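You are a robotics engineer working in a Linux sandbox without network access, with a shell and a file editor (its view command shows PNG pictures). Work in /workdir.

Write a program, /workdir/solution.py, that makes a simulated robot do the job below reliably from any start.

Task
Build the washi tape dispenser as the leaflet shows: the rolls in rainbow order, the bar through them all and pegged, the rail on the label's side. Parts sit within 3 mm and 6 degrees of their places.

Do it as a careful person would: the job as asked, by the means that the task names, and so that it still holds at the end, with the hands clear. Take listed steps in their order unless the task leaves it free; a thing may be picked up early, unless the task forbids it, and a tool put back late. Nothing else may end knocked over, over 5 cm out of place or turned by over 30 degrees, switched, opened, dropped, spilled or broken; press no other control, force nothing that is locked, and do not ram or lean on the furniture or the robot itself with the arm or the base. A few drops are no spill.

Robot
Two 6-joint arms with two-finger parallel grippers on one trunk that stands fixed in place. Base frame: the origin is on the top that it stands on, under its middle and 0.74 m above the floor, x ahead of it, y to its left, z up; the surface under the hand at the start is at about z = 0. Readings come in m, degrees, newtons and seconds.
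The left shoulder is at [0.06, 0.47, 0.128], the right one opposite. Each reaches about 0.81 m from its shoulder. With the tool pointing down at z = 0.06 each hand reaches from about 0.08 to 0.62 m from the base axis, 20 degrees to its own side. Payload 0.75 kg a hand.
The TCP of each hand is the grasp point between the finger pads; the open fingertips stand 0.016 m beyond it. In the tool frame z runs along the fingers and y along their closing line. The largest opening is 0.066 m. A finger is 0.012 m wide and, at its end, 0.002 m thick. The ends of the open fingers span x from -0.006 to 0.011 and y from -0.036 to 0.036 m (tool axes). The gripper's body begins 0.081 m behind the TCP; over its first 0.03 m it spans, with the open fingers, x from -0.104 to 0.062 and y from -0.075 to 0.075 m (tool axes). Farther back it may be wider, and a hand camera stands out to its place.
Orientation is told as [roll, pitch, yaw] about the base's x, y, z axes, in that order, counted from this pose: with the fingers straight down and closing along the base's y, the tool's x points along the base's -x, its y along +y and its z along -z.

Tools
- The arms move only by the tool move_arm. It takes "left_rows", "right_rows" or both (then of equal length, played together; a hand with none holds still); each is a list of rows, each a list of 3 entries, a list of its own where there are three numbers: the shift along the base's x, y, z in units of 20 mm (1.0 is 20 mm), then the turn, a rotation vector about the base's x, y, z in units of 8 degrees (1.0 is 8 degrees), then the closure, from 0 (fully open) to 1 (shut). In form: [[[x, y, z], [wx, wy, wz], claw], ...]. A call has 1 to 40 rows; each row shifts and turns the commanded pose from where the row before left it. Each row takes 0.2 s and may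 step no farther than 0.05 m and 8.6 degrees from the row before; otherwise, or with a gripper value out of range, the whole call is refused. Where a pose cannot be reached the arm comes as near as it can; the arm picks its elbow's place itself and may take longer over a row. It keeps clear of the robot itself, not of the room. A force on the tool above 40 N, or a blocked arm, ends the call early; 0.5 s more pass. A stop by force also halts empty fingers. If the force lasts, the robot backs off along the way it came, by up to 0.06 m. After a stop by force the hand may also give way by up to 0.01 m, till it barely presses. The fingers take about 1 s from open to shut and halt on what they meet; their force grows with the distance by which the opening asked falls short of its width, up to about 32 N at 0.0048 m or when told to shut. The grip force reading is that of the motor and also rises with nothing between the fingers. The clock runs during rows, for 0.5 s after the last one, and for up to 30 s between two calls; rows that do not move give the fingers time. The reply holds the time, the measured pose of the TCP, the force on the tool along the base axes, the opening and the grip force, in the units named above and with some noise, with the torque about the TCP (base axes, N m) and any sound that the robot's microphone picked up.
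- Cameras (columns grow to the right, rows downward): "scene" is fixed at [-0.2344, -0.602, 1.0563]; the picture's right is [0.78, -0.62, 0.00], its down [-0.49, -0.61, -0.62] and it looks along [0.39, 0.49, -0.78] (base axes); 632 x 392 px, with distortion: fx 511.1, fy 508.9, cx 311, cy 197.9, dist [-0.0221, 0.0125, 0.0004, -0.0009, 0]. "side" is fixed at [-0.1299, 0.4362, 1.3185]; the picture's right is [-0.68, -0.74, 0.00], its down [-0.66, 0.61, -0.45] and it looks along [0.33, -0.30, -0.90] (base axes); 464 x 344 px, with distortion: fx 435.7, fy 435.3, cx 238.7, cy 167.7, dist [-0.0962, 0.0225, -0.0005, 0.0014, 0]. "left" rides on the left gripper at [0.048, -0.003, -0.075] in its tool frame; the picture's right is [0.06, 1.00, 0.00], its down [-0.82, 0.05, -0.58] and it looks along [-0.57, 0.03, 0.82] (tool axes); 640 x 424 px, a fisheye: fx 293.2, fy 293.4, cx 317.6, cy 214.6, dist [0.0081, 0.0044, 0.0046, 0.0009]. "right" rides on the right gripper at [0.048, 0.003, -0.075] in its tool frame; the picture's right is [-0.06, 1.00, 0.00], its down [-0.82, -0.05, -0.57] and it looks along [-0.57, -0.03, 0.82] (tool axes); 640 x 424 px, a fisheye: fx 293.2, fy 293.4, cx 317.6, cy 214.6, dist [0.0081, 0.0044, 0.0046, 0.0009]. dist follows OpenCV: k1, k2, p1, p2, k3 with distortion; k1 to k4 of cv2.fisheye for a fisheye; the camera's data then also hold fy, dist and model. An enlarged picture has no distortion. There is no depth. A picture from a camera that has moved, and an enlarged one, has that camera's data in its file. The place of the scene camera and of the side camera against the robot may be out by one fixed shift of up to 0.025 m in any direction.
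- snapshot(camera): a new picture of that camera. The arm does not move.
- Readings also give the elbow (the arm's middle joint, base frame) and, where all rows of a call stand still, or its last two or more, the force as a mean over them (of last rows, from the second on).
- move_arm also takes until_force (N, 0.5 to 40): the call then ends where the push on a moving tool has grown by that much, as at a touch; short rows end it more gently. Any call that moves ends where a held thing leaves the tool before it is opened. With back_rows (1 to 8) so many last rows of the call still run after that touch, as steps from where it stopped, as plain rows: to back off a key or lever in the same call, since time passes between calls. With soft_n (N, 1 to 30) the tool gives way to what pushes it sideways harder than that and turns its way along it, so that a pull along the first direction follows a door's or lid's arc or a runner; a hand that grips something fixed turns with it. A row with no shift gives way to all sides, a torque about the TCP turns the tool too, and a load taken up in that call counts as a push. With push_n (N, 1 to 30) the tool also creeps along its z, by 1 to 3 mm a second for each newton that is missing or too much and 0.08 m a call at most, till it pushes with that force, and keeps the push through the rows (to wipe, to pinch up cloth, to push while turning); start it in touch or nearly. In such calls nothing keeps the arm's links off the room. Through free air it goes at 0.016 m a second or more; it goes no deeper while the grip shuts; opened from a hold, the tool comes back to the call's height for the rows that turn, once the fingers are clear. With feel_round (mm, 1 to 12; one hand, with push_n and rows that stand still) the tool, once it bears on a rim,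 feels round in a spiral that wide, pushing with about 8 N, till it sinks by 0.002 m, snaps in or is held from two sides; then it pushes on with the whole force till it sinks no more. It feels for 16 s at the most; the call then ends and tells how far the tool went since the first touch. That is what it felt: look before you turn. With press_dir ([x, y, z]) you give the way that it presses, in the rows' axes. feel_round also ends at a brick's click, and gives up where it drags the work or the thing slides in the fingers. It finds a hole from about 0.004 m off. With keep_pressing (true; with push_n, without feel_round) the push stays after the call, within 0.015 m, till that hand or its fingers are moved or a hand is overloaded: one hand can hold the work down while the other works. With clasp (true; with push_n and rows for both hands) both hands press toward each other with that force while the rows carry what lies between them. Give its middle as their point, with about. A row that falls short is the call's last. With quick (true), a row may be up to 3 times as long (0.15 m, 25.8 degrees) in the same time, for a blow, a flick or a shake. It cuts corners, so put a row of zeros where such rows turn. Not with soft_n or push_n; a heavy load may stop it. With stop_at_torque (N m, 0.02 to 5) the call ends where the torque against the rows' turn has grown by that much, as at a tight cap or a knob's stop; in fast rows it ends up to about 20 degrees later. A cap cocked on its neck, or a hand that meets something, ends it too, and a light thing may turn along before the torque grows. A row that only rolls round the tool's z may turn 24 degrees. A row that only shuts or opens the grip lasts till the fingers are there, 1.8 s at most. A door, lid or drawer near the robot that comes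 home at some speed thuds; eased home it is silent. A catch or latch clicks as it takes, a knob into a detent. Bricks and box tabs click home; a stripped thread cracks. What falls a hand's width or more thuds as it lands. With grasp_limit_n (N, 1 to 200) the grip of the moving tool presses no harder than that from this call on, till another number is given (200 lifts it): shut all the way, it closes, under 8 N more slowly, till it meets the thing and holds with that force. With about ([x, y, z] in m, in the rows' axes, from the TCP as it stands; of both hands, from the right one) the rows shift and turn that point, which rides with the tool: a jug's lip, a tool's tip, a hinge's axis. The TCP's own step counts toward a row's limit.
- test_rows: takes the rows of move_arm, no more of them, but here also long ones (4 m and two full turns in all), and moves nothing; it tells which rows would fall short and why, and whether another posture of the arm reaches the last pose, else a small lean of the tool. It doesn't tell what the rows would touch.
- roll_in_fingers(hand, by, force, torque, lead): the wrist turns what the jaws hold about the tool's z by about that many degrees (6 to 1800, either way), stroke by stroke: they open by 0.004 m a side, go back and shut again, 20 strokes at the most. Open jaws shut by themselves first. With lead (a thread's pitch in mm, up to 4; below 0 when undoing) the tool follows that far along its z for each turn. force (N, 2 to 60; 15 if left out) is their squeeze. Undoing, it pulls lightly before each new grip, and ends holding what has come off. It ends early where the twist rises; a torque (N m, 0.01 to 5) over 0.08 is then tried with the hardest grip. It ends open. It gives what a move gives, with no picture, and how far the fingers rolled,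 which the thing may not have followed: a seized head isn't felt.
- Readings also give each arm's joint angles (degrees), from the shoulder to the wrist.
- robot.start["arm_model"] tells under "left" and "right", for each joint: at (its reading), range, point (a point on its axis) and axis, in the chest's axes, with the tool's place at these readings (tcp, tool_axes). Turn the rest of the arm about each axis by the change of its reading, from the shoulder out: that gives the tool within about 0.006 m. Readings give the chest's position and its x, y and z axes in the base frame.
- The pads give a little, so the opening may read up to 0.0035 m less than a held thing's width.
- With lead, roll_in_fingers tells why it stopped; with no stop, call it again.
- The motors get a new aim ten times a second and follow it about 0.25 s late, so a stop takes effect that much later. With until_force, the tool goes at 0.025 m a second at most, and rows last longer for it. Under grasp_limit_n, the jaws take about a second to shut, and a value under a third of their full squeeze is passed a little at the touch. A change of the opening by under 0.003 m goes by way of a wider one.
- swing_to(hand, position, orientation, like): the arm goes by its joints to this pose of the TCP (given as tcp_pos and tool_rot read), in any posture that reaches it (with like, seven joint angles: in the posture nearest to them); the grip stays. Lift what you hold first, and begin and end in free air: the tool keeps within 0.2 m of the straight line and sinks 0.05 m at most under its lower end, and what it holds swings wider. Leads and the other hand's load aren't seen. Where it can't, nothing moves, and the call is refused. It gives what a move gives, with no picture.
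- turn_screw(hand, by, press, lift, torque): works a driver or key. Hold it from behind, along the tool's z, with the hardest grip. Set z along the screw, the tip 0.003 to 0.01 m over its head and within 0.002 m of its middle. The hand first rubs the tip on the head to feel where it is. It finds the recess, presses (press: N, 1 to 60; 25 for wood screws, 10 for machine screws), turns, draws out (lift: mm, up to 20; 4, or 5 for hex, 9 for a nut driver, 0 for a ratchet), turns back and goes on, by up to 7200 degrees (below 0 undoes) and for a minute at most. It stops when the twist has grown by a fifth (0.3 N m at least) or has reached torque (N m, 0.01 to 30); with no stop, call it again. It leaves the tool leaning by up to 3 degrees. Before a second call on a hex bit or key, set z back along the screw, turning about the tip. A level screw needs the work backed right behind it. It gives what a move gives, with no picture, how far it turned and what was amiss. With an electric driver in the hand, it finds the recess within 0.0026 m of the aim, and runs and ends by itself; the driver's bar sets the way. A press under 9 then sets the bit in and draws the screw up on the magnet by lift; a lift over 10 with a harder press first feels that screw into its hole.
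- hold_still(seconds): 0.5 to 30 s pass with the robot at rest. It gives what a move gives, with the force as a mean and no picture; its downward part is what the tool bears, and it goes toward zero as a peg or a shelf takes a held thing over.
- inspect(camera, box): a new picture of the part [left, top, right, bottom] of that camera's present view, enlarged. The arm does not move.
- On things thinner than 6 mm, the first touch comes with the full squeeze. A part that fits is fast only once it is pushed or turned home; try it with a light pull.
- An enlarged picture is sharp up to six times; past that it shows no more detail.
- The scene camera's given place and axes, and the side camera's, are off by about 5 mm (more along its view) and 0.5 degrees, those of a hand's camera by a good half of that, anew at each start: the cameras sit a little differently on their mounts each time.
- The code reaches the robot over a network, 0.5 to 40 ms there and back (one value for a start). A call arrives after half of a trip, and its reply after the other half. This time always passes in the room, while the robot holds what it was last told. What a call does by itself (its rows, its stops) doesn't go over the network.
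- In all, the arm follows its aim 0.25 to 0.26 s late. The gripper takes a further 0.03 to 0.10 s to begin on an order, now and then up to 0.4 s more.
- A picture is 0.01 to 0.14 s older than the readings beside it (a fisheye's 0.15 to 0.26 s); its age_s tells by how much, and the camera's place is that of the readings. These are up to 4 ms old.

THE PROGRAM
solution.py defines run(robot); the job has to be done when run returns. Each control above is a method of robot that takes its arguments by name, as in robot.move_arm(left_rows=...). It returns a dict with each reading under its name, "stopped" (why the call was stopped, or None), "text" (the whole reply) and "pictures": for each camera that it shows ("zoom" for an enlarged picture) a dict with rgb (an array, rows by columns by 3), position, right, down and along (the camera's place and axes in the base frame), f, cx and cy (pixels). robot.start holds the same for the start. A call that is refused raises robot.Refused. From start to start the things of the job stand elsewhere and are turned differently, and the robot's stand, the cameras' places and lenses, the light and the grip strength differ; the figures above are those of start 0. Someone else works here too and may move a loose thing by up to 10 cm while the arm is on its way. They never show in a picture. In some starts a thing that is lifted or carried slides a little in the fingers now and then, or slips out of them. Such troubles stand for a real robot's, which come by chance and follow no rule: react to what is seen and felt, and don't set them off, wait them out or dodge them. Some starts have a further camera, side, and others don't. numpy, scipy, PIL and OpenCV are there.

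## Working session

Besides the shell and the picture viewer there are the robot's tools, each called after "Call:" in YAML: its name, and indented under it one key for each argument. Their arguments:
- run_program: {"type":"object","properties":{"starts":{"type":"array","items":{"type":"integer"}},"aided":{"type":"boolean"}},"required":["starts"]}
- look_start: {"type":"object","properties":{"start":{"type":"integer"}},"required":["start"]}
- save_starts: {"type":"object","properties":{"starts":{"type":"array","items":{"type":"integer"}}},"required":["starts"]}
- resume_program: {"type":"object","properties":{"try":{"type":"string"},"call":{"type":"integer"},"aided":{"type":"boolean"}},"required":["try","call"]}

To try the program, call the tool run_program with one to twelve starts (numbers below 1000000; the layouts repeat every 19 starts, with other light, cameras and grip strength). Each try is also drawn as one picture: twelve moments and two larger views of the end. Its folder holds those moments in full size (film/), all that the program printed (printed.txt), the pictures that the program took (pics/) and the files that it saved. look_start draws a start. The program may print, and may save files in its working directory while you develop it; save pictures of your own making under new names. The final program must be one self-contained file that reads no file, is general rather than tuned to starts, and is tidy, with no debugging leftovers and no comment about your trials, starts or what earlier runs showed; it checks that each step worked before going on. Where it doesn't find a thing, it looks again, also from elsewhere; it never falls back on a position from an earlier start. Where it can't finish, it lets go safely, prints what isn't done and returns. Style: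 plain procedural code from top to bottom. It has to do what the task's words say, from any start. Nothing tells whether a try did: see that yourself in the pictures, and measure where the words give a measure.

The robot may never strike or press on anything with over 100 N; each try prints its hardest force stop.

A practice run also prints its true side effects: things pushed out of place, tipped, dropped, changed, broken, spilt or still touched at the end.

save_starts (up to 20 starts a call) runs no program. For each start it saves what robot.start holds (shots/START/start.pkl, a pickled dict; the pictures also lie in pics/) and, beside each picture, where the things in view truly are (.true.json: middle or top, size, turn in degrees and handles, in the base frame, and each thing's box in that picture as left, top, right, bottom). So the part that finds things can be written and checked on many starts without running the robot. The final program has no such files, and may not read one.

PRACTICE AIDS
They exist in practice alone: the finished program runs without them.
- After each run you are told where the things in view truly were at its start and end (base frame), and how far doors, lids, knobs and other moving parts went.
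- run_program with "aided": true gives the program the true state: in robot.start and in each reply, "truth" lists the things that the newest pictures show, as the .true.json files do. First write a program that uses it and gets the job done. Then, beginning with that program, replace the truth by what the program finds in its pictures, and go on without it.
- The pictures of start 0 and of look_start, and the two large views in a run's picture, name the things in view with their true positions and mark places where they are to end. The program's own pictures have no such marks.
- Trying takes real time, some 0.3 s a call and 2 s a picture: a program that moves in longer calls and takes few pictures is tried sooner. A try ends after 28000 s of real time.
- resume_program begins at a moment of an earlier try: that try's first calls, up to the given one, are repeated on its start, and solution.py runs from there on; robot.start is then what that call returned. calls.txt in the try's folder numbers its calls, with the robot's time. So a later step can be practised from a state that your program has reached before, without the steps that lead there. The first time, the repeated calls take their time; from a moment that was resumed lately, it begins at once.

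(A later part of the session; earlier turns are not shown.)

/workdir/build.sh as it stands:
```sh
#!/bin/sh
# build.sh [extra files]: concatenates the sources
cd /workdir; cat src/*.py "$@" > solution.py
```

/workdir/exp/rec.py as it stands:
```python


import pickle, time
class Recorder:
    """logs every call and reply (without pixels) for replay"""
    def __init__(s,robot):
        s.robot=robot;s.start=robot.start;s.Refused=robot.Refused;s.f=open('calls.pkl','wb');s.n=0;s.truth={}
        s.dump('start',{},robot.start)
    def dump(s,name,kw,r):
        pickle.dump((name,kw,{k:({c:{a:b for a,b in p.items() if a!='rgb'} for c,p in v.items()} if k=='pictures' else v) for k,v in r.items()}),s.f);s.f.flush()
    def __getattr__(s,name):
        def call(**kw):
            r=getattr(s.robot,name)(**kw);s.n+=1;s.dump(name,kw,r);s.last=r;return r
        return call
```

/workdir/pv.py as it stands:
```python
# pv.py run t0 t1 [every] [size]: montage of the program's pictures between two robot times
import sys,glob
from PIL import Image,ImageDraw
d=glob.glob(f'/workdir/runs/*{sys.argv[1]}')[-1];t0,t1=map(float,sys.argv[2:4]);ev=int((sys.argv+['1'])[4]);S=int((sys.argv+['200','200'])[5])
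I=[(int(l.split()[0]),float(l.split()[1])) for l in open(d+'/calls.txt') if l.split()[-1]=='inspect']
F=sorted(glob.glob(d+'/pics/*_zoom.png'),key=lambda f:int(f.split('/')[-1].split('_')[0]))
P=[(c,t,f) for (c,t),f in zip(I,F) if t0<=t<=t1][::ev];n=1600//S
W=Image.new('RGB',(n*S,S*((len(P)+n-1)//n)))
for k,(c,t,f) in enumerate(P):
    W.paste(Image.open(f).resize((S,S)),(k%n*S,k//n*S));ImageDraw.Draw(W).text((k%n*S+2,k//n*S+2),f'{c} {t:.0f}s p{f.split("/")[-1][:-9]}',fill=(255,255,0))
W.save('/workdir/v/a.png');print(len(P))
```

Call:
run_program:
  starts: [216,218,219,220,221,225,226,224,227,223,213,209]

```text
start 216: the program ran to its end; ended at 1293 s after 952 calls; force stops 0; side effects: none; picture: runs/036_start216/film.png
truly, at the start (base frame, m): dispenser base middle [0.377, -0.155, 0.015], turned -82.0 degrees; dotted tape roll middle [0.254, 0.253, 0.029], turned 179.0 degrees; dotted tape roll middle [0.257, 0.403, 0.029], turned 179.0 degrees; dotted tape roll middle [0.253, 0.153, 0.029], turned 179.0 degrees; dotted tape roll middle [0.255, 0.303, 0.029], turned 179.0 degrees; dotted tape roll middle [0.254, 0.203, 0.029], turned 179.0 degrees; dotted tape roll middle [0.256, 0.353, 0.029], turned 179.0 degrees; end cheek middle [0.406, 0.283, 0.035], turned -108.0 degrees; lock peg middle [0.169, 0.224, 0.006], turned -116.0 degrees; end cheek middle [0.389, 0.23, 0.035], turned -108.0 degrees; lock peg middle [0.387, 0.419, 0.006], turned -48.0 degrees; spindle bar middle [0.14, -0.249, 0.018], turned -63.0 degrees; notched rail middle [0.187, -0.225, 0.016], turned -63.0 degrees; parts holder middle [0.383, 0.211, 0.011], turned -108.0 degrees; roll holder middle [0.254, 0.278, 0.007], turned -91.0 degrees; bar rest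 middle [0.164, -0.237, 0.007], turned -63.0 degrees
truly, at the end (base frame, m): dispenser base middle [0.379, -0.145, 0.015], turned -80.0 degrees; dotted tape roll middle [0.371, -0.098, 0.033], turned -169.0 degrees; dotted tape roll middle [0.374, -0.117, 0.033], turned 10.0 degrees; dotted tape roll middle [0.378, -0.135, 0.033], turned -170.0 degrees; dotted tape roll middle [0.381, -0.154, 0.033], turned 11.0 degrees; dotted tape roll middle [0.384, -0.173, 0.033], turned 10.0 degrees; dotted tape roll middle [0.387, -0.192, 0.033], turned -170.0 degrees; end cheek middle [0.391, -0.21, 0.037], turned -80.0 degrees; lock peg middle [0.366, -0.068, 0.041], turned -68.0 degrees; end cheek middle [0.368, -0.08, 0.037], turned -80.0 degrees; lock peg middle [0.392, -0.224, 0.041], turned -68.0 degrees; spindle bar middle [0.379, -0.145, 0.038], turned 100.0 degrees; notched rail middle [0.357, -0.149, 0.063], turned 100.0 degrees; roll holder middle [0.254, 0.278, 0.007], turned -91.0 degrees; bar rest middle [0.163, -0.238, 0.007], turned -63.0 degrees; parts holder middle [0.383, 0.211, 0.011], turned -108.0 degrees
The dispenser is built.

start 218: the program ran to its end; ended at 1160 s after 887 calls; force stops 0; side effects: none; picture: runs/036_start218/film.png
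truly, at the start (base frame, m): dispenser base middle [0.433, -0.29, 0.015], turned -106.0 degrees; dotted tape roll middle [0.246, 0.065, 0.029], turned 179.0 degrees; dotted tape roll middle [0.249, 0.215, 0.029], turned 179.0 degrees; dotted tape roll middle [0.244, -0.035, 0.029], turned 179.0 degrees; dotted tape roll middle [0.247, 0.115, 0.029], turned 179.0 degrees; dotted tape roll middle [0.245, 0.015, 0.029], turned 179.0 degrees; dotted tape roll middle [0.248, 0.165, 0.029], turned 179.0 degrees; end cheek middle [0.356, 0.177, 0.035], turned -95.0 degrees; lock peg middle [0.113, 0.003, 0.006], turned 98.0 degrees; end cheek middle [0.351, 0.122, 0.035], turned -95.0 degrees; lock peg middle [0.318, -0.237, 0.006], turned -156.0 degrees; spindle bar middle [0.172, -0.261, 0.018], turned -115.0 degrees; notched rail middle [0.218, -0.283, 0.016], turned -115.0 degrees; parts holder middle [0.35, 0.102, 0.011], turned -95.0 degrees; roll holder middle [0.245, 0.09, 0.007], turned -91.0 degrees; bar rest middle [0.195, -0.272, 0.007], turned -115.0 degrees
truly, at the end (base frame, m): dispenser base middle [0.433, -0.289, 0.015], turned -105.0 degrees; dotted tape roll middle [0.446, -0.243, 0.033], turned 166.0 degrees; dotted tape roll middle [0.441, -0.261, 0.033], turned 165.0 degrees; dotted tape roll middle [0.436, -0.28, 0.033], turned -15.0 degrees; dotted tape roll middle [0.431, -0.298, 0.033], turned 165.0 degrees; dotted tape roll middle [0.426, -0.317, 0.033], turned 166.0 degrees; dotted tape roll middle [0.419, -0.335, 0.033], turned -15.0 degrees; end cheek middle [0.416, -0.353, 0.037], turned -105.0 degrees; lock peg middle [0.413, -0.367, 0.041], turned 84.0 degrees; end cheek middle [0.45, -0.226, 0.037], turned -105.0 degrees; lock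 peg middle [0.453, -0.214, 0.041], turned -4.0 degrees; spindle bar middle [0.433, -0.291, 0.038], turned -105.0 degrees; notched rail middle [0.25, -0.3, 0.005], turned -122.0 degrees; bar rest middle [0.195, -0.272, 0.007], turned -116.0 degrees; parts holder middle [0.35, 0.103, 0.011], turned -95.0 degrees; roll holder middle [0.247, 0.089, 0.007], turned -91.0 degrees
stopped in row 7 (right hand): the held thing left the tool
no hand can get at the rail
no hand can get at the rail
no hand can get at the rail
no hand can get at the rail
no hand can get at the rail
no hand can get at the rail
no hand can get at the rail
Not in place: rail

start 219: the program ran to its end; ended at 1209 s after 879 calls; force stops 0; side effects: none; picture: runs/036_start219/film.png
truly, at the start (base frame, m): dispenser base middle [0.126, -0.153, 0.015], turned 109.0 degrees; dotted tape roll middle [0.218, 0.157, 0.029], turned 170.0 degrees; dotted tape roll middle [0.245, 0.305, 0.029], turned 170.0 degrees; dotted tape roll middle [0.201, 0.058, 0.029], turned 170.0 degrees; dotted tape roll middle [0.227, 0.206, 0.029], turned 170.0 degrees; dotted tape roll middle [0.21, 0.108, 0.029], turned 170.0 degrees; dotted tape roll middle [0.236, 0.255, 0.029], turned 170.0 degrees; end cheek middle [0.405, 0.253, 0.035], turned -90.0 degrees; lock peg middle [0.389, -0.052, 0.006], turned -142.0 degrees; end cheek middle [0.404, 0.198, 0.035], turned -90.0 degrees; lock peg middle [0.515, 0.178, 0.006], turned 173.0 degrees; spindle bar middle [0.261, -0.282, 0.018], turned -122.0 degrees; notched rail middle [0.305, -0.309, 0.016], turned -122.0 degrees; parts holder middle [0.404, 0.178, 0.011], turned -90.0 degrees; roll holder middle [0.222, 0.182, 0.007],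 turned -100.0 degrees; bar rest middle [0.283, -0.295, 0.007], turned -122.0 degrees
truly, at the end (base frame, m): dispenser base middle [0.132, -0.131, 0.015], turned 105.0 degrees; dotted tape roll middle [0.144, -0.178, 0.033], turned 15.0 degrees; dotted tape roll middle [0.141, -0.159, 0.033], turned -165.0 degrees; dotted tape roll middle [0.134, -0.141, 0.033], turned 15.0 degrees; dotted tape roll middle [0.131, -0.121, 0.033], turned -165.0 degrees; dotted tape roll middle [0.124, -0.103, 0.033], turned 15.0 degrees; dotted tape roll middle [0.119, -0.085, 0.033], turned 15.0 degrees; end cheek middle [0.116, -0.067, 0.037], turned 105.0 degrees; lock peg middle [0.151, -0.207, 0.041], turned 120.0 degrees; end cheek middle [0.149, -0.195, 0.037], turned 104.0 degrees; lock peg middle [0.114, -0.053, 0.041], turned 118.0 degrees; spindle bar middle [0.132, -0.13, 0.038], turned 104.0 degrees; notched rail middle [0.154, -0.125, 0.063], turned -76.0 degrees; bar rest middle [0.283, -0.296, 0.007], turned -122.0 degrees; roll holder middle [0.224, 0.181, 0.007], turned -100.0 degrees; parts holder middle [0.404, 0.178, 0.011], turned -90.0 degrees
the left arm fell short of its aim
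The dispenser is built.

start 220: the program ran to its end; ended at 1140 s after 845 calls; force stops 0; side effects: none; picture: runs/036_start220/film.png
truly, at the start (base frame, m): dispenser base middle [0.418, -0.256, 0.015], turned -69.0 degrees; dotted tape roll middle [0.154, 0.188, 0.029], turned 165.0 degrees; dotted tape roll middle [0.192, 0.333, 0.029], turned 165.0 degrees; dotted tape roll middle [0.129, 0.091, 0.029], turned 165.0 degrees; dotted tape roll middle [0.167, 0.236, 0.029], turned 165.0 degrees; dotted tape roll middle [0.142, 0.139, 0.029], turned 165.0 degrees; dotted tape roll middle [0.179, 0.285, 0.029], turned 165.0 degrees; end cheek middle [0.359, 0.368, 0.035], turned -89.0 degrees; lock peg middle [0.438, 0.004, 0.006], turned -115.0 degrees; end cheek middle [0.36, 0.313, 0.035], turned -89.0 degrees; lock peg middle [0.425, 0.117, 0.006], turned 175.0 degrees; spindle bar middle [0.15, -0.175, 0.018], turned -85.0 degrees; notched rail middle [0.201, -0.171, 0.016], turned -85.0 degrees; bar rest middle [0.175, -0.173, 0.007], turned -85.0 degrees; parts holder middle [0.361, 0.293, 0.011], turned -89.0 degrees; roll holder middle [0.16, 0.212, 0.007], turned -105.0 degrees
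truly, at the end (base frame, m): dispenser base middle [0.419, -0.256, 0.015], turned -70.0 degrees; dotted tape roll middle [0.401, -0.212, 0.033], turned -160.0 degrees; dotted tape roll middle [0.408, -0.23, 0.033], turned 20.0 degrees; dotted tape roll middle [0.416, -0.247, 0.033], turned -160.0 degrees; dotted tape roll middle [0.421, -0.265, 0.033], turned 21.0 degrees; dotted tape roll middle [0.429, -0.282, 0.033], turned -160.0 degrees; dotted tape roll middle [0.434, -0.301, 0.033], turned 21.0 degrees; end cheek middle [0.396, -0.194, 0.037], turned -70.0 degrees; lock peg middle [0.392, -0.181, 0.041], turned -60.0 degrees; end cheek middle [0.442, -0.317, 0.037], turned -70.0 degrees; lock peg middle [0.446, -0.33, 0.041], turned -58.0 degrees; spindle bar middle [0.419, -0.256, 0.038], turned 110.0 degrees; notched rail middle [0.399, -0.263, 0.063], turned 110.0 degrees; parts holder middle [0.361, 0.293, 0.011], turned -89.0 degrees; roll holder middle [0.16, 0.212, 0.007], turned -104.0 degrees; bar rest middle [0.175, -0.173, 0.007], turned -85.0 degrees
The dispenser is built.

start 221: the program ran to its end; ended at 1153 s after 797 calls; force stops 0; side effects: none; picture: runs/036_start221/film.png
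truly, at the start (base frame, m): dispenser base middle [0.23, -0.048, 0.015], turned -8.0 degrees; dotted tape roll middle [0.225, 0.16, 0.029], turned -178.0 degrees; dotted tape roll middle [0.22, 0.31, 0.029], turned -178.0 degrees; dotted tape roll middle [0.228, 0.06, 0.029], turned -178.0 degrees; dotted tape roll middle [0.223, 0.21, 0.029], turned -178.0 degrees; dotted tape roll middle [0.227, 0.11, 0.029], turned -178.0 degrees; dotted tape roll middle [0.222, 0.26, 0.029], turned -178.0 degrees; end cheek middle [0.483, 0.204, 0.035], turned -94.0 degrees; lock peg middle [0.397, 0.187, 0.006], turned 4.0 degrees; end cheek middle [0.479, 0.149, 0.035], turned -94.0 degrees; lock peg middle [0.331, -0.317, 0.006], turned 94.0 degrees; spindle bar middle [0.237, -0.253, 0.018], turned -81.0 degrees; notched rail middle [0.288, -0.245, 0.016], turned -81.0 degrees; leaflet middle [0.525, -0.235, 0.133], turned -91.0 degrees; bar rest middle [0.263, -0.249, 0.007], turned -81.0 degrees; roll holder middle [0.223, 0.185, 0.007], turned -88.0 degrees
truly, at the end (base frame, m): dispenser base middle [0.266, -0.1, 0.015], turned 16.0 degrees; dotted tape roll middle [0.219, -0.112, 0.033], turned -74.0 degrees; dotted tape roll middle [0.238, -0.109, 0.033], turned -74.0 degrees; dotted tape roll middle [0.256, -0.101, 0.033], turned -74.0 degrees; dotted tape roll middle [0.276, -0.098, 0.033], turned 106.0 degrees; dotted tape roll middle [0.293, -0.091, 0.033], turned -74.0 degrees; dotted tape roll middle [0.312, -0.086, 0.033], turned 106.0 degrees; end cheek middle [0.33, -0.082, 0.037], turned 16.0 degrees; lock peg middle [0.343, -0.078, 0.041], turned 29.0 degrees; end cheek middle [0.202, -0.118, 0.037], turned 16.0 degrees; lock peg middle [0.191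, -0.121, 0.041], turned -177.0 degrees; spindle bar middle [0.267, -0.099, 0.038], turned -164.0 degrees; notched rail middle [0.272, -0.121, 0.063], turned -164.0 degrees; bar rest middle [0.262, -0.249, 0.007], turned -81.0 degrees; roll holder middle [0.225, 0.185, 0.007], turned -88.0 degrees; leaflet middle [0.525, -0.235, 0.133], turned -91.0 degrees
the base is not where it was
The dispenser is built.

start 225: the program ran to its end; ended at 1048 s after 731 calls; force stops 0; side effects: none; picture: runs/036_start225/film.png
truly, at the start (base frame, m): dispenser base middle [0.176, 0.01, 0.015], turned 50.0 degrees; dotted tape roll middle [0.235, 0.252, 0.029], turned 28.0 degrees; dotted tape roll middle [0.203, 0.338, 0.03], turned -152.0 degrees; dotted tape roll middle [0.279, 0.159, 0.029], turned 24.0 degrees; dotted tape roll middle [0.222, 0.276, 0.022], turned 97.0 degrees; dotted tape roll middle [0.268, 0.186, 0.022], turned 79.0 degrees; dotted tape roll middle [0.205, 0.312, 0.027], turned 74.0 degrees; end cheek middle [0.408, 0.251, 0.035], turned -120.0 degrees; lock peg middle [0.244, -0.115, 0.014], turned 37.0 degrees; end cheek middle [0.38, 0.204, 0.035], turned -120.0 degrees; lock peg middle [0.3, -0.094, 0.014], turned -8.0 degrees; spindle bar middle [0.088, -0.19, 0.018], turned -119.0 degrees; notched rail middle [0.134, -0.215, 0.016], turned -119.0 degrees; roll holder middle [0.223, 0.277, 0.007], turned -65.0 degrees; parts holder middle [0.371, 0.186, 0.011], turned -120.0 degrees; bar rest middle [0.111, -0.203, 0.007], turned -119.0 degrees
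truly, at the end (base frame, m): dispenser base middle [0.176, 0.01, 0.015], turned 50.0 degrees; dotted tape roll middle [0.145, -0.026, 0.033], turned 140.0 degrees; dotted tape roll middle [0.158, -0.012, 0.033], turned -40.0 degrees; dotted tape roll middle [0.169, 0.002, 0.033], turned 140.0 degrees; dotted tape roll middle [0.182, 0.017, 0.033], turned 140.0 degrees; dotted tape roll middle [0.195, 0.032, 0.033], turned -40.0 degrees; dotted tape roll middle [0.207, 0.047, 0.033], turned 140.0 degrees; end cheek middle [0.217, 0.061, 0.037], turned 50.0 degrees; lock peg middle [0.244, -0.115, 0.014], turned 37.0 degrees; end cheek middle [0.134, -0.041, 0.037], turned 50.0 degrees; lock peg middle [0.249, -0.132, 0.007], turned -53.0 degrees; spindle bar middle [0.176, 0.009, 0.038], turned -129.0 degrees; notched rail middle [0.134, -0.215, 0.016], turned -119.0 degrees; roll holder middle [0.222, 0.276, 0.007], turned -65.0 degrees; parts holder middle [0.372, 0.186, 0.011], turned -120.0 degrees; bar rest middle [0.111, -0.203, 0.007], turned -119.0 degrees
the violet roll is not where it was
the first peg is not where it was
the first peg is not where it was
the first peg is not where it was
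the first peg is not where it was
the left hand missed the first peg
the first peg is not where it was
the left hand missed the first peg
the first peg is not where it was
Not in place: first peg, second peg, rail

start 226: the program ran to its end; ended at 1026 s after 797 calls; force stops 0; side effects: none; picture: runs/036_start226/film.png
truly, at the start (base frame, m): dispenser base middle [0.187, -0.088, 0.015], turned -158.0 degrees; dotted tape roll middle [0.281, 0.199, 0.029], turned 158.0 degrees; dotted tape roll middle [0.338, 0.338, 0.029], turned 158.0 degrees; dotted tape roll middle [0.243, 0.107, 0.029], turned 158.0 degrees; dotted tape roll middle [0.3, 0.245, 0.029], turned 158.0 degrees; dotted tape roll middle [0.262, 0.153, 0.029], turned 158.0 degrees; dotted tape roll middle [0.319, 0.292, 0.029], turned 158.0 degrees; end cheek middle [0.517, 0.263, 0.035], turned -121.0 degrees; lock peg middle [0.038, 0.253, 0.006], turned 47.0 degrees; end cheek middle [0.489, 0.216, 0.035], turned -121.0 degrees; lock peg middle [0.269, 0.01, 0.006], turned 47.0 degrees; spindle bar middle [0.171, -0.267, 0.018], turned -109.0 degrees; notched rail middle [0.22, -0.284, 0.016], turned -109.0 degrees; parts holder middle [0.479, 0.198, 0.011], turned -121.0 degrees; roll holder middle [0.29, 0.223, 0.007], turned -112.0 degrees; bar rest middle [0.196, -0.275, 0.007], turned -109.0 degrees
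truly, at the end (base frame, m): dispenser base middle [0.154, -0.031, 0.015], turned -141.0 degrees; dotted tape roll middle [0.191, 0.0, 0.033], turned -51.0 degrees; dotted tape roll middle [0.177, -0.014, 0.033], turned 129.0 degrees; dotted tape roll middle [0.162, -0.026, 0.033], turned 129.0 degrees; dotted tape roll middle [0.146, -0.036, 0.033], turned -51.0 degrees; dotted tape roll middle [0.131, -0.048, 0.033], turned -51.0 degrees; dotted tape roll middle [0.117, -0.062, 0.033], turned 128.0 degrees; end cheek middle [0.102, -0.073, 0.037], turned -141.0 degrees; lock peg middle [0.092, -0.08, 0.041], turned -130.0 degrees; end cheek middle [0.205, 0.01, 0.037], turned -141.0 degrees; lock peg middle [0.215, 0.019, 0.041], turned 49.0 degrees; spindle bar middle [0.154, -0.031, 0.038], turned -141.0 degrees; notched rail middle [0.139, -0.013, 0.063], turned -141.0 degrees; bar rest middle [0.195, -0.275, 0.007], turned -109.0 degrees; roll holder middle [0.291, 0.222, 0.007], turned -112.0 degrees; parts holder middle [0.479, 0.198, 0.011], turned -121.0 degrees
the base is not where it was
The dispenser is built.

start 224: the program ran to its end; ended at 1157 s after 881 calls; force stops 0; side effects: none; picture: runs/036_start224/film.png
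truly, at the start (base frame, m): dispenser base middle [0.341, -0.254, 0.015], turned -119.0 degrees; dotted tape roll middle [0.241, 0.1, 0.029], turned -172.0 degrees; dotted tape roll middle [0.221, 0.249, 0.029], turned -172.0 degrees; dotted tape roll middle [0.254, 0.001, 0.029], turned -172.0 degrees; dotted tape roll middle [0.234, 0.15, 0.029], turned -172.0 degrees; dotted tape roll middle [0.248, 0.05, 0.029], turned -172.0 degrees; dotted tape roll middle [0.227, 0.199, 0.029], turned -172.0 degrees; end cheek middle [0.411, 0.182, 0.035], turned -76.0 degrees; lock peg middle [0.113, 0.1, 0.006], turned 112.0 degrees; end cheek middle [0.424, 0.128, 0.035], turned -76.0 degrees; lock peg middle [0.346, 0.219, 0.006], turned -4.0 degrees; spindle bar middle [0.057, -0.286, 0.018], turned -114.0 degrees; notched rail middle [0.105, -0.307, 0.016], turned -114.0 degrees; parts holder middle [0.429, 0.109, 0.011], turned -76.0 degrees; roll holder middle [0.236, 0.125, 0.007], turned -82.0 degrees; leaflet middle [0.587, -0.24, 0.133], turned -91.0 degrees
truly, at the end (base frame, m): dispenser base middle [0.355, -0.251, 0.015], turned -117.0 degrees; dotted tape roll middle [0.377, -0.209, 0.033], turned 153.0 degrees; dotted tape roll middle [0.367, -0.224, 0.033], turned -27.0 degrees; dotted tape roll middle [0.36, -0.243, 0.033], turned 153.0 degrees; dotted tape roll middle [0.351, -0.26, 0.033], turned 153.0 degrees; dotted tape roll middle [0.343, -0.276, 0.033], turned 153.0 degrees; dotted tape roll middle [0.334, -0.294, 0.033], turned 153.0 degrees; end cheek middle [0.385, -0.192, 0.037], turned -117.0 degrees; lock peg middle [0.318, -0.322, 0.041], turned -105.0 degrees; end cheek middle [0.325, -0.31, 0.037], turned -118.0 degrees; lock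 peg middle [0.391, -0.181, 0.041], turned 75.0 degrees; spindle bar middle [0.355, -0.252, 0.038], turned 63.0 degrees; notched rail middle [0.336, -0.24, 0.063], turned 63.0 degrees; bar rest middle [0.081, -0.297, 0.007], turned -114.0 degrees; roll holder middle [0.24, 0.126, 0.007], turned -82.0 degrees; leaflet middle [0.587, -0.24, 0.133], turned -91.0 degrees
The dispenser is built.

start 227: the program ran to its end; ended at 1253 s after 908 calls; force stops 0; side effects: none; picture: runs/036_start227/film.png
truly, at the start (base frame, m): dispenser base middle [0.322, -0.129, 0.015], turned -90.0 degrees; dotted tape roll middle [0.257, 0.12, 0.029], turned 177.0 degrees; dotted tape roll middle [0.265, 0.269, 0.029], turned 177.0 degrees; dotted tape roll middle [0.251, 0.02, 0.029], turned 177.0 degrees; dotted tape roll middle [0.26, 0.169, 0.029], turned 177.0 degrees; dotted tape roll middle [0.254, 0.07, 0.029], turned 177.0 degrees; dotted tape roll middle [0.262, 0.219, 0.029], turned 177.0 degrees; end cheek middle [0.382, 0.213, 0.035], turned -95.0 degrees; lock peg middle [0.378, 0.0, 0.006], turned 21.0 degrees; end cheek middle [0.378, 0.159, 0.035], turned -95.0 degrees; lock peg middle [0.139, 0.088, 0.006], turned 16.0 degrees; spindle bar middle [0.118, -0.247, 0.018], turned -98.0 degrees; notched rail middle [0.17, -0.254, 0.016], turned -98.0 degrees; parts holder middle [0.376, 0.139, 0.011], turned -95.0 degrees; roll holder middle [0.257, 0.145, 0.007], turned -93.0 degrees; bar rest middle [0.144, -0.251, 0.007], turned -98.0 degrees
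truly, at the end (base frame, m): dispenser base middle [0.327, -0.151, 0.015], turned -91.0 degrees; dotted tape roll middle [0.327, -0.102, 0.033], turned 179.0 degrees; dotted tape roll middle [0.327, -0.122, 0.033], turned 179.0 degrees; dotted tape roll middle [0.327, -0.141, 0.033], turned 179.0 degrees; dotted tape roll middle [0.326, -0.161, 0.033], turned 178.0 degrees; dotted tape roll middle [0.325, -0.18, 0.033], turned 179.0 degrees; dotted tape roll middle [0.325, -0.199, 0.033], turned 179.0 degrees; end cheek middle [0.325, -0.217, 0.037], turned -92.0 degrees; lock peg middle [0.33, -0.073, 0.041], turned 108.0 degrees; end cheek middle [0.329, -0.085, 0.037], turned -92.0 degrees; lock peg middle [0.324, -0.232, 0.041], turned 101.0 degrees; spindle bar middle [0.327, -0.152, 0.038], turned -92.0 degrees; notched rail middle [0.305, -0.15, 0.063], turned -91.0 degrees; bar rest middle [0.144, -0.251, 0.007], turned -98.0 degrees; roll holder middle [0.258, 0.145, 0.007], turned -93.0 degrees; parts holder middle [0.376, 0.14, 0.011], turned -95.0 degrees
the base is not where it was
The dispenser is built.

start 223: the program ran to its end; ended at 1090 s after 823 calls; force stops 0; side effects: none; picture: runs/036_start223/film.png
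truly, at the start (base frame, m): dispenser base middle [0.391, -0.175, 0.015], turned 85.0 degrees; dotted tape roll middle [0.153, 0.174, 0.029], turned 165.0 degrees; dotted tape roll middle [0.19, 0.32, 0.029], turned 165.0 degrees; dotted tape roll middle [0.127, 0.078, 0.029], turned 165.0 degrees; dotted tape roll middle [0.165, 0.223, 0.029], turned 165.0 degrees; dotted tape roll middle [0.14, 0.126, 0.029], turned 165.0 degrees; dotted tape roll middle [0.178, 0.271, 0.029], turned 165.0 degrees; end cheek middle [0.35, 0.252, 0.035], turned -60.0 degrees; lock peg middle [0.493, 0.276, 0.006], turned 177.0 degrees; end cheek middle [0.378, 0.205, 0.035], turned -60.0 degrees; lock peg middle [0.284, 0.504, 0.006], turned 62.0 degrees; spindle bar middle [0.15, -0.164, 0.018], turned -91.0 degrees; notched rail middle [0.202, -0.164, 0.016], turned -91.0 degrees; parts holder middle [0.388, 0.187, 0.011], turned -60.0 degrees; bar rest middle [0.176, -0.164, 0.007], turned -91.0 degrees; roll holder middle [0.158, 0.199, 0.007], turned -105.0 degrees
truly, at the end (base frame, m): dispenser base middle [0.393, -0.174, 0.015], turned 85.0 degrees; dotted tape roll middle [0.388, -0.222, 0.033], turned -5.0 degrees; dotted tape roll middle [0.39, -0.202, 0.033], turned 175.0 degrees; dotted tape roll middle [0.391, -0.184, 0.033], turned -5.0 degrees; dotted tape roll middle [0.393, -0.165, 0.033], turned 175.0 degrees; dotted tape roll middle [0.395, -0.146, 0.033], turned -5.0 degrees; dotted tape roll middle [0.398, -0.126, 0.033], turned 175.0 degrees; end cheek middle [0.398, -0.109, 0.037], turned 85.0 degrees; lock peg middle [0.385, -0.254, 0.041], turned -81.0 degrees; end cheek middle [0.388, -0.24, 0.037], turned 85.0 degrees; lock peg middle [0.401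, -0.096, 0.041], turned -83.0 degrees; spindle bar middle [0.393, -0.175, 0.038], turned -95.0 degrees; notched rail middle [0.415, -0.176, 0.063], turned -95.0 degrees; roll holder middle [0.159, 0.199, 0.007], turned -105.0 degrees; parts holder middle [0.389, 0.185, 0.011], turned -60.0 degrees; bar rest middle [0.176, -0.165, 0.007], turned -91.0 degrees
The dispenser is built.

start 213: the program ran to its end; ended at 1052 s after 771 calls; force stops 0; side effects: none; picture: runs/036_start213/film.png
truly, at the start (base frame, m): dispenser base middle [0.313, -0.224, 0.015], turned -164.0 degrees; dotted tape roll middle [0.178, 0.131, 0.029], turned -166.0 degrees; dotted tape roll middle [0.142, 0.277, 0.029], turned -166.0 degrees; dotted tape roll middle [0.203, 0.034, 0.029], turned -166.0 degrees; dotted tape roll middle [0.166, 0.18, 0.029], turned -166.0 degrees; dotted tape roll middle [0.19, 0.083, 0.029], turned -166.0 degrees; dotted tape roll middle [0.154, 0.228, 0.029], turned -166.0 degrees; end cheek middle [0.291, 0.043, 0.035], turned -86.0 degrees; lock peg middle [0.133, 0.013, 0.006], turned -31.0 degrees; end cheek middle [0.295, -0.012, 0.035], turned -86.0 degrees; lock peg middle [0.152, -0.105, 0.006], turned 71.0 degrees; spindle bar middle [0.213, -0.453, 0.018], turned -58.0 degrees; notched rail middle [0.257, -0.426, 0.016], turned -58.0 degrees; parts holder middle [0.296, -0.031, 0.011], turned -86.0 degrees; roll holder middle [0.171, 0.155, 0.007], turned -76.0 degrees; bar rest middle [0.235, -0.439, 0.007], turned -58.0 degrees
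truly, at the end (base frame, m): dispenser base middle [0.331, -0.217, 0.015], turned -165.0 degrees; dotted tape roll middle [0.379, -0.206, 0.033], turned -75.0 degrees; dotted tape roll middle [0.36, -0.21, 0.033], turned 105.0 degrees; dotted tape roll middle [0.341, -0.215, 0.033], turned 105.0 degrees; dotted tape roll middle [0.323, -0.22, 0.033], turned -75.0 degrees; dotted tape roll middle [0.303, -0.225, 0.033], turned 105.0 degrees; dotted tape roll middle [0.285, -0.23, 0.033], turned 105.0 degrees; end cheek middle [0.395, -0.2, 0.037], turned -165.0 degrees; lock peg middle [0.255, -0.236, 0.041], turned -157.0 degrees; end cheek middle [0.268, -0.233, 0.037], turned -165.0 degrees; lock peg middle [0.407, -0.198, 0.041], turned -64.0 degrees; spindle bar middle [0.331, -0.217, 0.038], turned -165.0 degrees; notched rail middle [0.326, -0.194, 0.063], turned 15.0 degrees; bar rest middle [0.234, -0.44, 0.007], turned -58.0 degrees; roll holder middle [0.172, 0.156, 0.007], turned -76.0 degrees
The dispenser is built.

start 209: the program ran to its end; ended at 1056 s after 785 calls; force stops 0; side effects: none; picture: runs/036_start209/film.png
truly, at the start (base frame, m): dispenser base middle [0.404, -0.126, 0.015], turned 51.0 degrees; dotted tape roll middle [0.163, 0.112, 0.029], turned 154.0 degrees; dotted tape roll middle [0.228, 0.247, 0.029], turned 154.0 degrees; dotted tape roll middle [0.119, 0.022, 0.029], turned 154.0 degrees; dotted tape roll middle [0.185, 0.157, 0.029], turned 154.0 degrees; dotted tape roll middle [0.141, 0.067, 0.029], turned 154.0 degrees; dotted tape roll middle [0.206, 0.202, 0.029], turned 154.0 degrees; end cheek middle [0.386, 0.324, 0.035], turned -87.0 degrees; lock peg middle [0.612, 0.285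, 0.006], turned -123.0 degrees; end cheek middle [0.389, 0.269, 0.035], turned -87.0 degrees; lock peg middle [0.4, 0.477, 0.006], turned -46.0 degrees; spindle bar middle [0.127, -0.146, 0.018], turned -94.0 degrees; notched rail middle [0.179, -0.149, 0.016], turned -94.0 degrees; parts holder middle [0.39, 0.249, 0.011], turned -87.0 degrees; bar rest middle [0.153, -0.148, 0.007], turned -94.0 degrees; roll holder middle [0.173, 0.135, 0.007], turned -116.0 degrees
truly, at the end (base frame, m): dispenser base middle [0.391, -0.113, 0.015], turned 63.0 degrees; dotted tape roll middle [0.37, -0.157, 0.033], turned 153.0 degrees; dotted tape roll middle [0.377, -0.139, 0.033], turned 153.0 degrees; dotted tape roll middle [0.386, -0.122, 0.033], turned 153.0 degrees; dotted tape roll middle [0.395, -0.105, 0.033], turned 153.0 degrees; dotted tape roll middle [0.404, -0.088, 0.033], turned 152.0 degrees; dotted tape roll middle [0.411, -0.069, 0.033], turned -27.0 degrees; end cheek middle [0.361, -0.172, 0.037], turned 63.0 degrees; lock peg middle [0.355, -0.182, 0.041], turned -106.0 degrees; end cheek middle [0.421, -0.054, 0.037], turned 64.0 degrees; lock peg middle [0.428, -0.042, 0.041], turned -95.0 degrees; spindle bar middle [0.392, -0.112, 0.038], turned -117.0 degrees; notched rail middle [0.41, -0.123, 0.063], turned -117.0 degrees; parts holder middle [0.39, 0.25, 0.011], turned -87.0 degrees; bar rest middle [0.153, -0.148, 0.007], turned -94.0 degrees; roll holder middle [0.174, 0.135, 0.007], turned -115.0 degrees
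The dispenser is built.
```

```bash
cd /workdir; ./py pv.py 036_start218 1085 1160 1 260
```

```text
16
```

View /workdir/v/a.png

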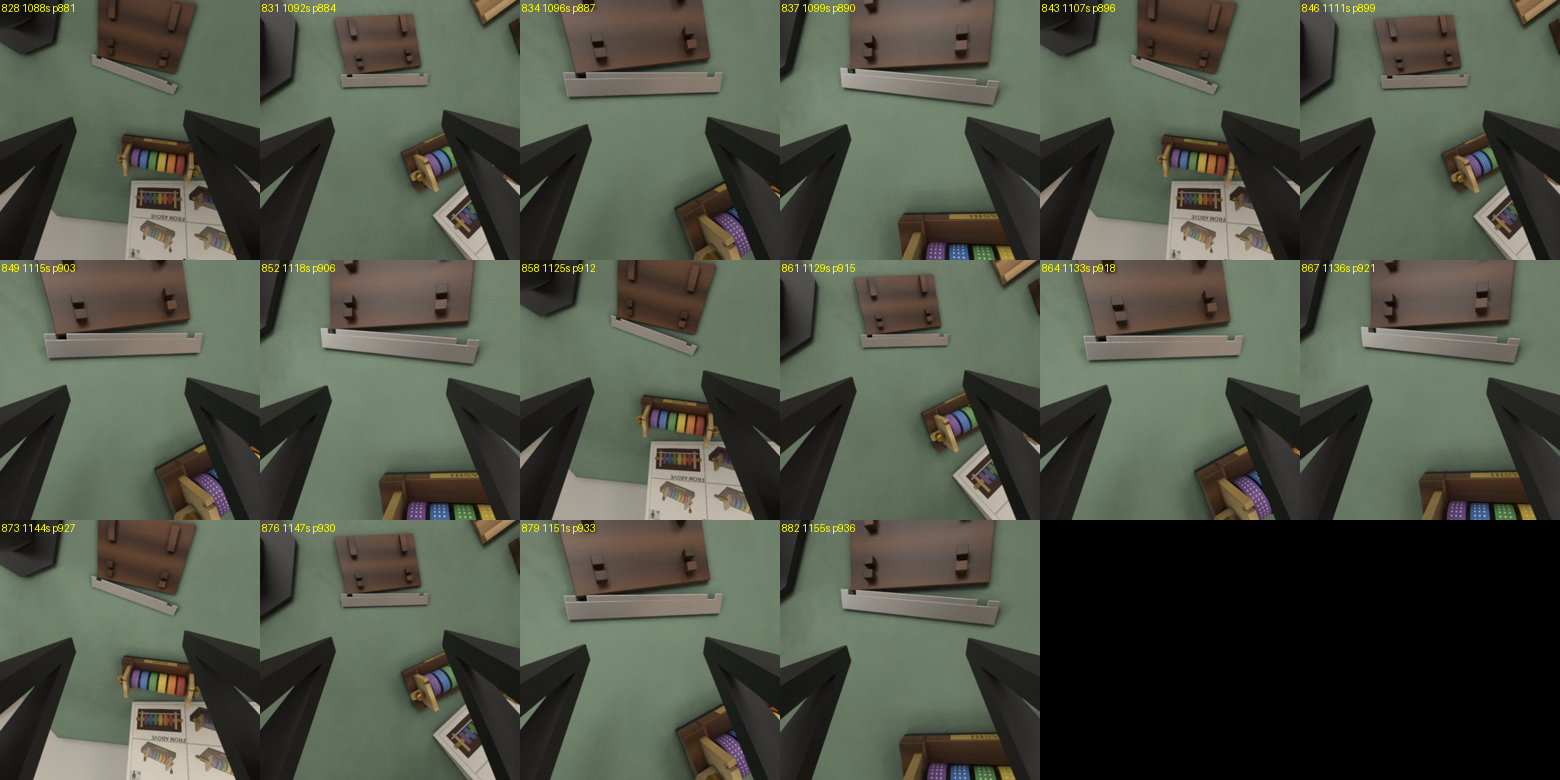

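```bash
cd /workdir && python3 ed.py opening_for grips_round hold_costs first_grip grip_values resting_place; sed -n 70,95p src/b_parts.py; sed -n 102,116p src/b_parts.py
```

```text
def opening_for(grip):
    return min(OPENING, grip.width + 13)

def grips_round(axis, point, width, short, cost=0.0, spins=(0,)):
    """Tool poses that close along an axis through a point, from all sides; the pads stay short of the point."""
    across = pose(np.c_[np.roll(axis, -1), axis, np.roll(axis, 1)], point)
    return [Record(T=turn(Z, spin) @ across @ turn(Y, side) @ turn(Z, flip) @ shift(z=-short) @ inverse(PADS),
                   width=width, cost=cost) for spin in spins for side in range(0, 360, 15) for flip in (0, 180)]

def hold_costs(job, thing, grips, poses, way):
    """For each arm, pose of a thing and grip, the cost of holding it there and carrying it along a way."""
    tools = np.array(poses)[:, None] @ np.array([grip.T for grip in grips])
    lean, costs = np.arccos(np.clip(-tools[..., 2, 2], -1, 1)) / DEG, []
    for arm in job.arms:
        q = joints_to(arm, np.array([tools, shift(*way) @ tools, tools @ shift(z=-STANDOFF)]))
        fit = (lean < 70) & (np.abs(tools[..., 2, 1]) < 0.6) & (np.abs(q - q[0]).max((0, -1)) < 60 * DEG)
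        costs.append(np.where(fit, posture_costs(q).max(0), np.inf))
    costs = np.array(costs) + (lean / 40) ** 2 + 5 * np.abs(tools[..., 2, 1]) + [grip.cost for grip in grips]
    others, floor, known = obstacles(job, thing), min(lowest([(thing.shape, poses[0])]), 0), {}
    for k, n in np.argwhere(np.isfinite(costs).any(0)):
        key = (tools[k, n].round(2) + 0.0).tobytes()
        if key not in known:
            known[key] = crowding(tools[k, n], grips[n], way, others, floor) + shoulder_cost(job, tools[k, n])
        costs[:, k, n] += known[key]
    return costs

def first_grip(job, part, values, way):
    """The arm and the grip to pick a part up with: one that leads to its place, or else any.
    Grips like those that were tried in vain come last."""
    picks = hold_costs(job, part, part.grips, [world(part)], way)[:, 0]
    for tool in part.tried:
        picks += [4 * np.less(gap(tool, world(part) @ grip.T), (15, 25)).all() for grip in part.grips]
    leading = ((a, n) for left, a, n in cheapest(values + picks, 60)
               if left == 0 or next_handover(job, part, job.arms[a], part.grips[n], values[:left]))
    for a, n in itertools.chain(leading, cheapest(picks, 1)):
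        return job.arms[a], part.grips[n]
    miss_thing(job, part)
    raise Setback(f'no hand can get at the {part.name}')

def grip_values(job, step):
    """For none, one and two handovers to come, each arm and each grip: the cost of getting the part placed."""
    values, pairs = [placing_costs(job, step, step.part.grips).min((0, 2))], handover_costs(*[step.part.grips] * 2)
    for _ in range(2):
        values.append((pairs + values[-1][::-1, None]).min(2) + [grip.cost for grip in step.part.grips])
    return np.array(values)

def resting_place(job, arm):
    """A pose for what a hand holds on a free spot of the table, between the arms if that can be.
    If the grip allows none in which it lies firm, one in which it just touches will do."""
    part, others = arm.held, obstacles(job, arm.held)
    spots = np.array(list(itertools.product(range(100, 560, 40), range(-560, 561, 40))))
    spots = [spot for spot in spots[np.argsort(np.linalg.norm(spots - (260, 0), axis=1))]
             if clearance([(PEG, shift(*spot))], others) >= FAR]
    firm = [rest @ same for rest, _, _ in part.rests[:2] for same in part.same + part.twins]
    for attitudes, spot in itertools.product((firm, [turn(Y, 180) @ pose(part.T[:3, :3])]), spots[:60]):
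        poses = np.array([shift(*spot, 1.5 - lowest([(part.shape, T)])) @ turn(Z, yaw) @ T
                          for T in attitudes for yaw in range(0, 360, 30)])
        for k, _ in cheapest(hold_costs(job, part, [present_grip(arm)], poses, Z * LIFT)[arm.number], 12):
            if clearance([(part.shape, poses[k])], others) >= FAR:
                return poses[k]
    raise Setback(f'there is no room to lay the {part.name} down')


def kinds_of_things():
    over, flat, spins = turn(Y, 90), [(shift(), 0.1, 0.1)], range(0, 180, 15)
    all_round = [turn(Z, a) for a in range(0, 360, 15)]
    kinds = {'base': make_kind(BASE, 'dark wood', flat, grips_round(X, (0, 0, 23), 41.2, 0))}
    roll = make_kind(
        ROLL, None, [(shift(z=29) @ over, 1, 1.5), (shift(z=21), 3, 3)]
        + [(shift(z=26) @ turn(Y, 35 * s), 4, 20) for s in BOTH],
        grips_round(Y, (0, 0, 0), 42, 0, 0, spins) + grips_round(Y, (0, 0, 0), 42, 3.5, 3, spins)
        + grips_round(Z, (0, 0, 0), 15, 19.5, 3),
        same=all_round[1:] + [T @ HALF_TURNS[0] for T in all_round], home='roll holder')
    kinds |= {colour + ' roll': Record(**vars(roll) | {'material': colour}) for colour in RAINBOW}
    kinds['roll holder'] = make_kind(ROLL_HOLDER, 'light wood', flat, top_only=True)
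    kinds['bar'] = make_kind(
        BAR, 'light wood', [(T, 0.3, 0.3) for T in (shift(z=18), shift(z=4), shift(z=6) @ turn(X, 90))],
        [grip for x in (-83, -30, 30, 83) for grip in grips_round(Y, (x, 0, 0), 12, 0)]
        + grips_round(Y, (0, 0, 0), 12, 3) + grips_round(Z, (0, 0, 0), 8, 2, 1), same=HALF_TURNS, home='bar rest')
    for grip in kinds['bar'].grips:
        camera_looks_away = grip.T[0, 0] * grip.T[0, 3] < -40
        grip.cost += 4 * camera_looks_away
    kinds['first cheek'] = kinds['second cheek'] = make_kind(
        CHEEK, 'light wood', [(shift(z=35), 1, 1), (shift(z=4) @ over, 0.3, 0.5)]
        + [(shift(z=22) @ turn(Y, 55 * s), 8, 15) for s in BOTH],
        grips_round(X, (0, 0, 0), 8, 18) + grips_round(Y, (0, 0, 0), 60, 3, 4) + grips_round(Z, (0, 0, 0), 58, 3, 3),
        twins=[turn(X, a) @ turn(Z, b) for a in (0, 90, 180, 270) for b in (0, 180)][1:], home='parts holder')
    kinds['parts holder'] = make_kind(PARTS_HOLDER, 'dark wood', flat, twins=HALF_TURNS[2:])
    kinds['first peg'] = kinds['second peg'] = make_kind(
        PEG, 'brass', [(shift(z=z) @ turn(Y, tilt), 0.5, 3) for z, tilt in ((6.5, 90), (13, 180), (13, 144), (14, 0))]
        + [(shift(z=11) @ turn(Y, tilt), 4, 15) for tilt in (50, 120)],
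        grips_round(Y, (0, 0, 6.5), 13, 3.5, 0, spins) + grips_round(Y, (0, 0, -9), 5, 2.5, 1, spins)
        + grips_round(Z, (0, 0, -0.5), 27, 3.5, 4),
        same=all_round[1:], yaws=360)
    return kinds
```

```bash
cd /workdir && python3 ed.py crowding fingers_at; grep -n "^FINGER\|^PADS\|^LIFT\|^STANDOFF" -A1 src/*.py | cut -c1-200; ./py pv.py 036_start225 760 1050 1 160
```

```text
def crowding(tool, grip, way, others, floor):
    """The cost of how near a hand comes to other things at a grip, on its way there and with its load."""
    fingers = fingers_at(tool, opening_for(grip)) + fingers_at(tool, grip.width)
    if lowest(fingers) < floor - 0.5 or lowest([(PALM, tool)]) < 10:
        return np.inf
    carried = [shift(*way * k) @ tool for k in np.linspace(0, 1, int(np.linalg.norm(way) / 45) + 2)[1:]]
    near = clearance(fingers + [finger for T in carried for finger in fingers_at(T, grip.width)], others, 8)
    if near < -0.7:
        return np.inf
    far = clearance([(PALM, T) for T in [tool, tool @ shift(z=-STANDOFF), *carried]], others, 24)
    grazing = max(1.2 - near, floor + 0.7 - lowest(fingers), 0)
    return (8 - near) ** 2 / 16 + (24 - far) ** 2 / 60 + 6 * grazing if far > 7 else np.inf

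def fingers_at(T, width):
    return [(FINGERS[s], T @ shift(y=s * width / 2)) for s in BOTH]

src/c_arm.py:11:PADS = shift(x=3.2, z=10)
src/c_arm.py:12:FINGERS = {s: make_shape([np.vstack([block((-1.4, 8.6), (0, 1.55 * s), [FINGERTIP]),
src/c_arm.py-13-                                     block((-23, 20.7), (5.9 * s, 27.8 * s), [-44]),
--
src/h_plan.py:5:STANDOFF, LIFT = 70.0, 65.0
src/h_plan.py-6-
43
```

View /workdir/v/a.png

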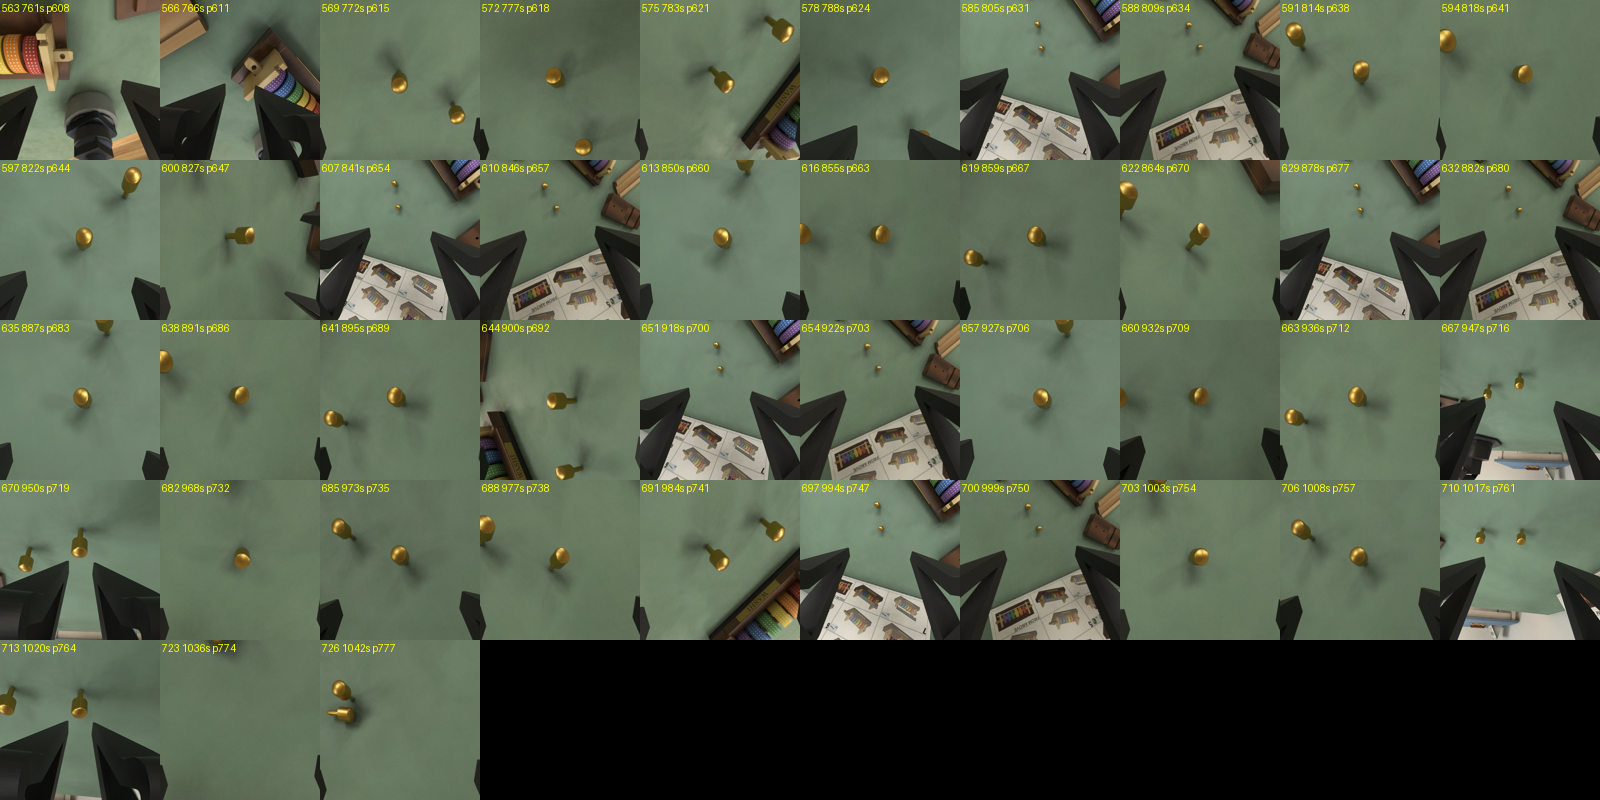

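```bash
cd /workdir && ./build.sh exp/rec.py exp/dbg.py
```

```text
(no output)
```

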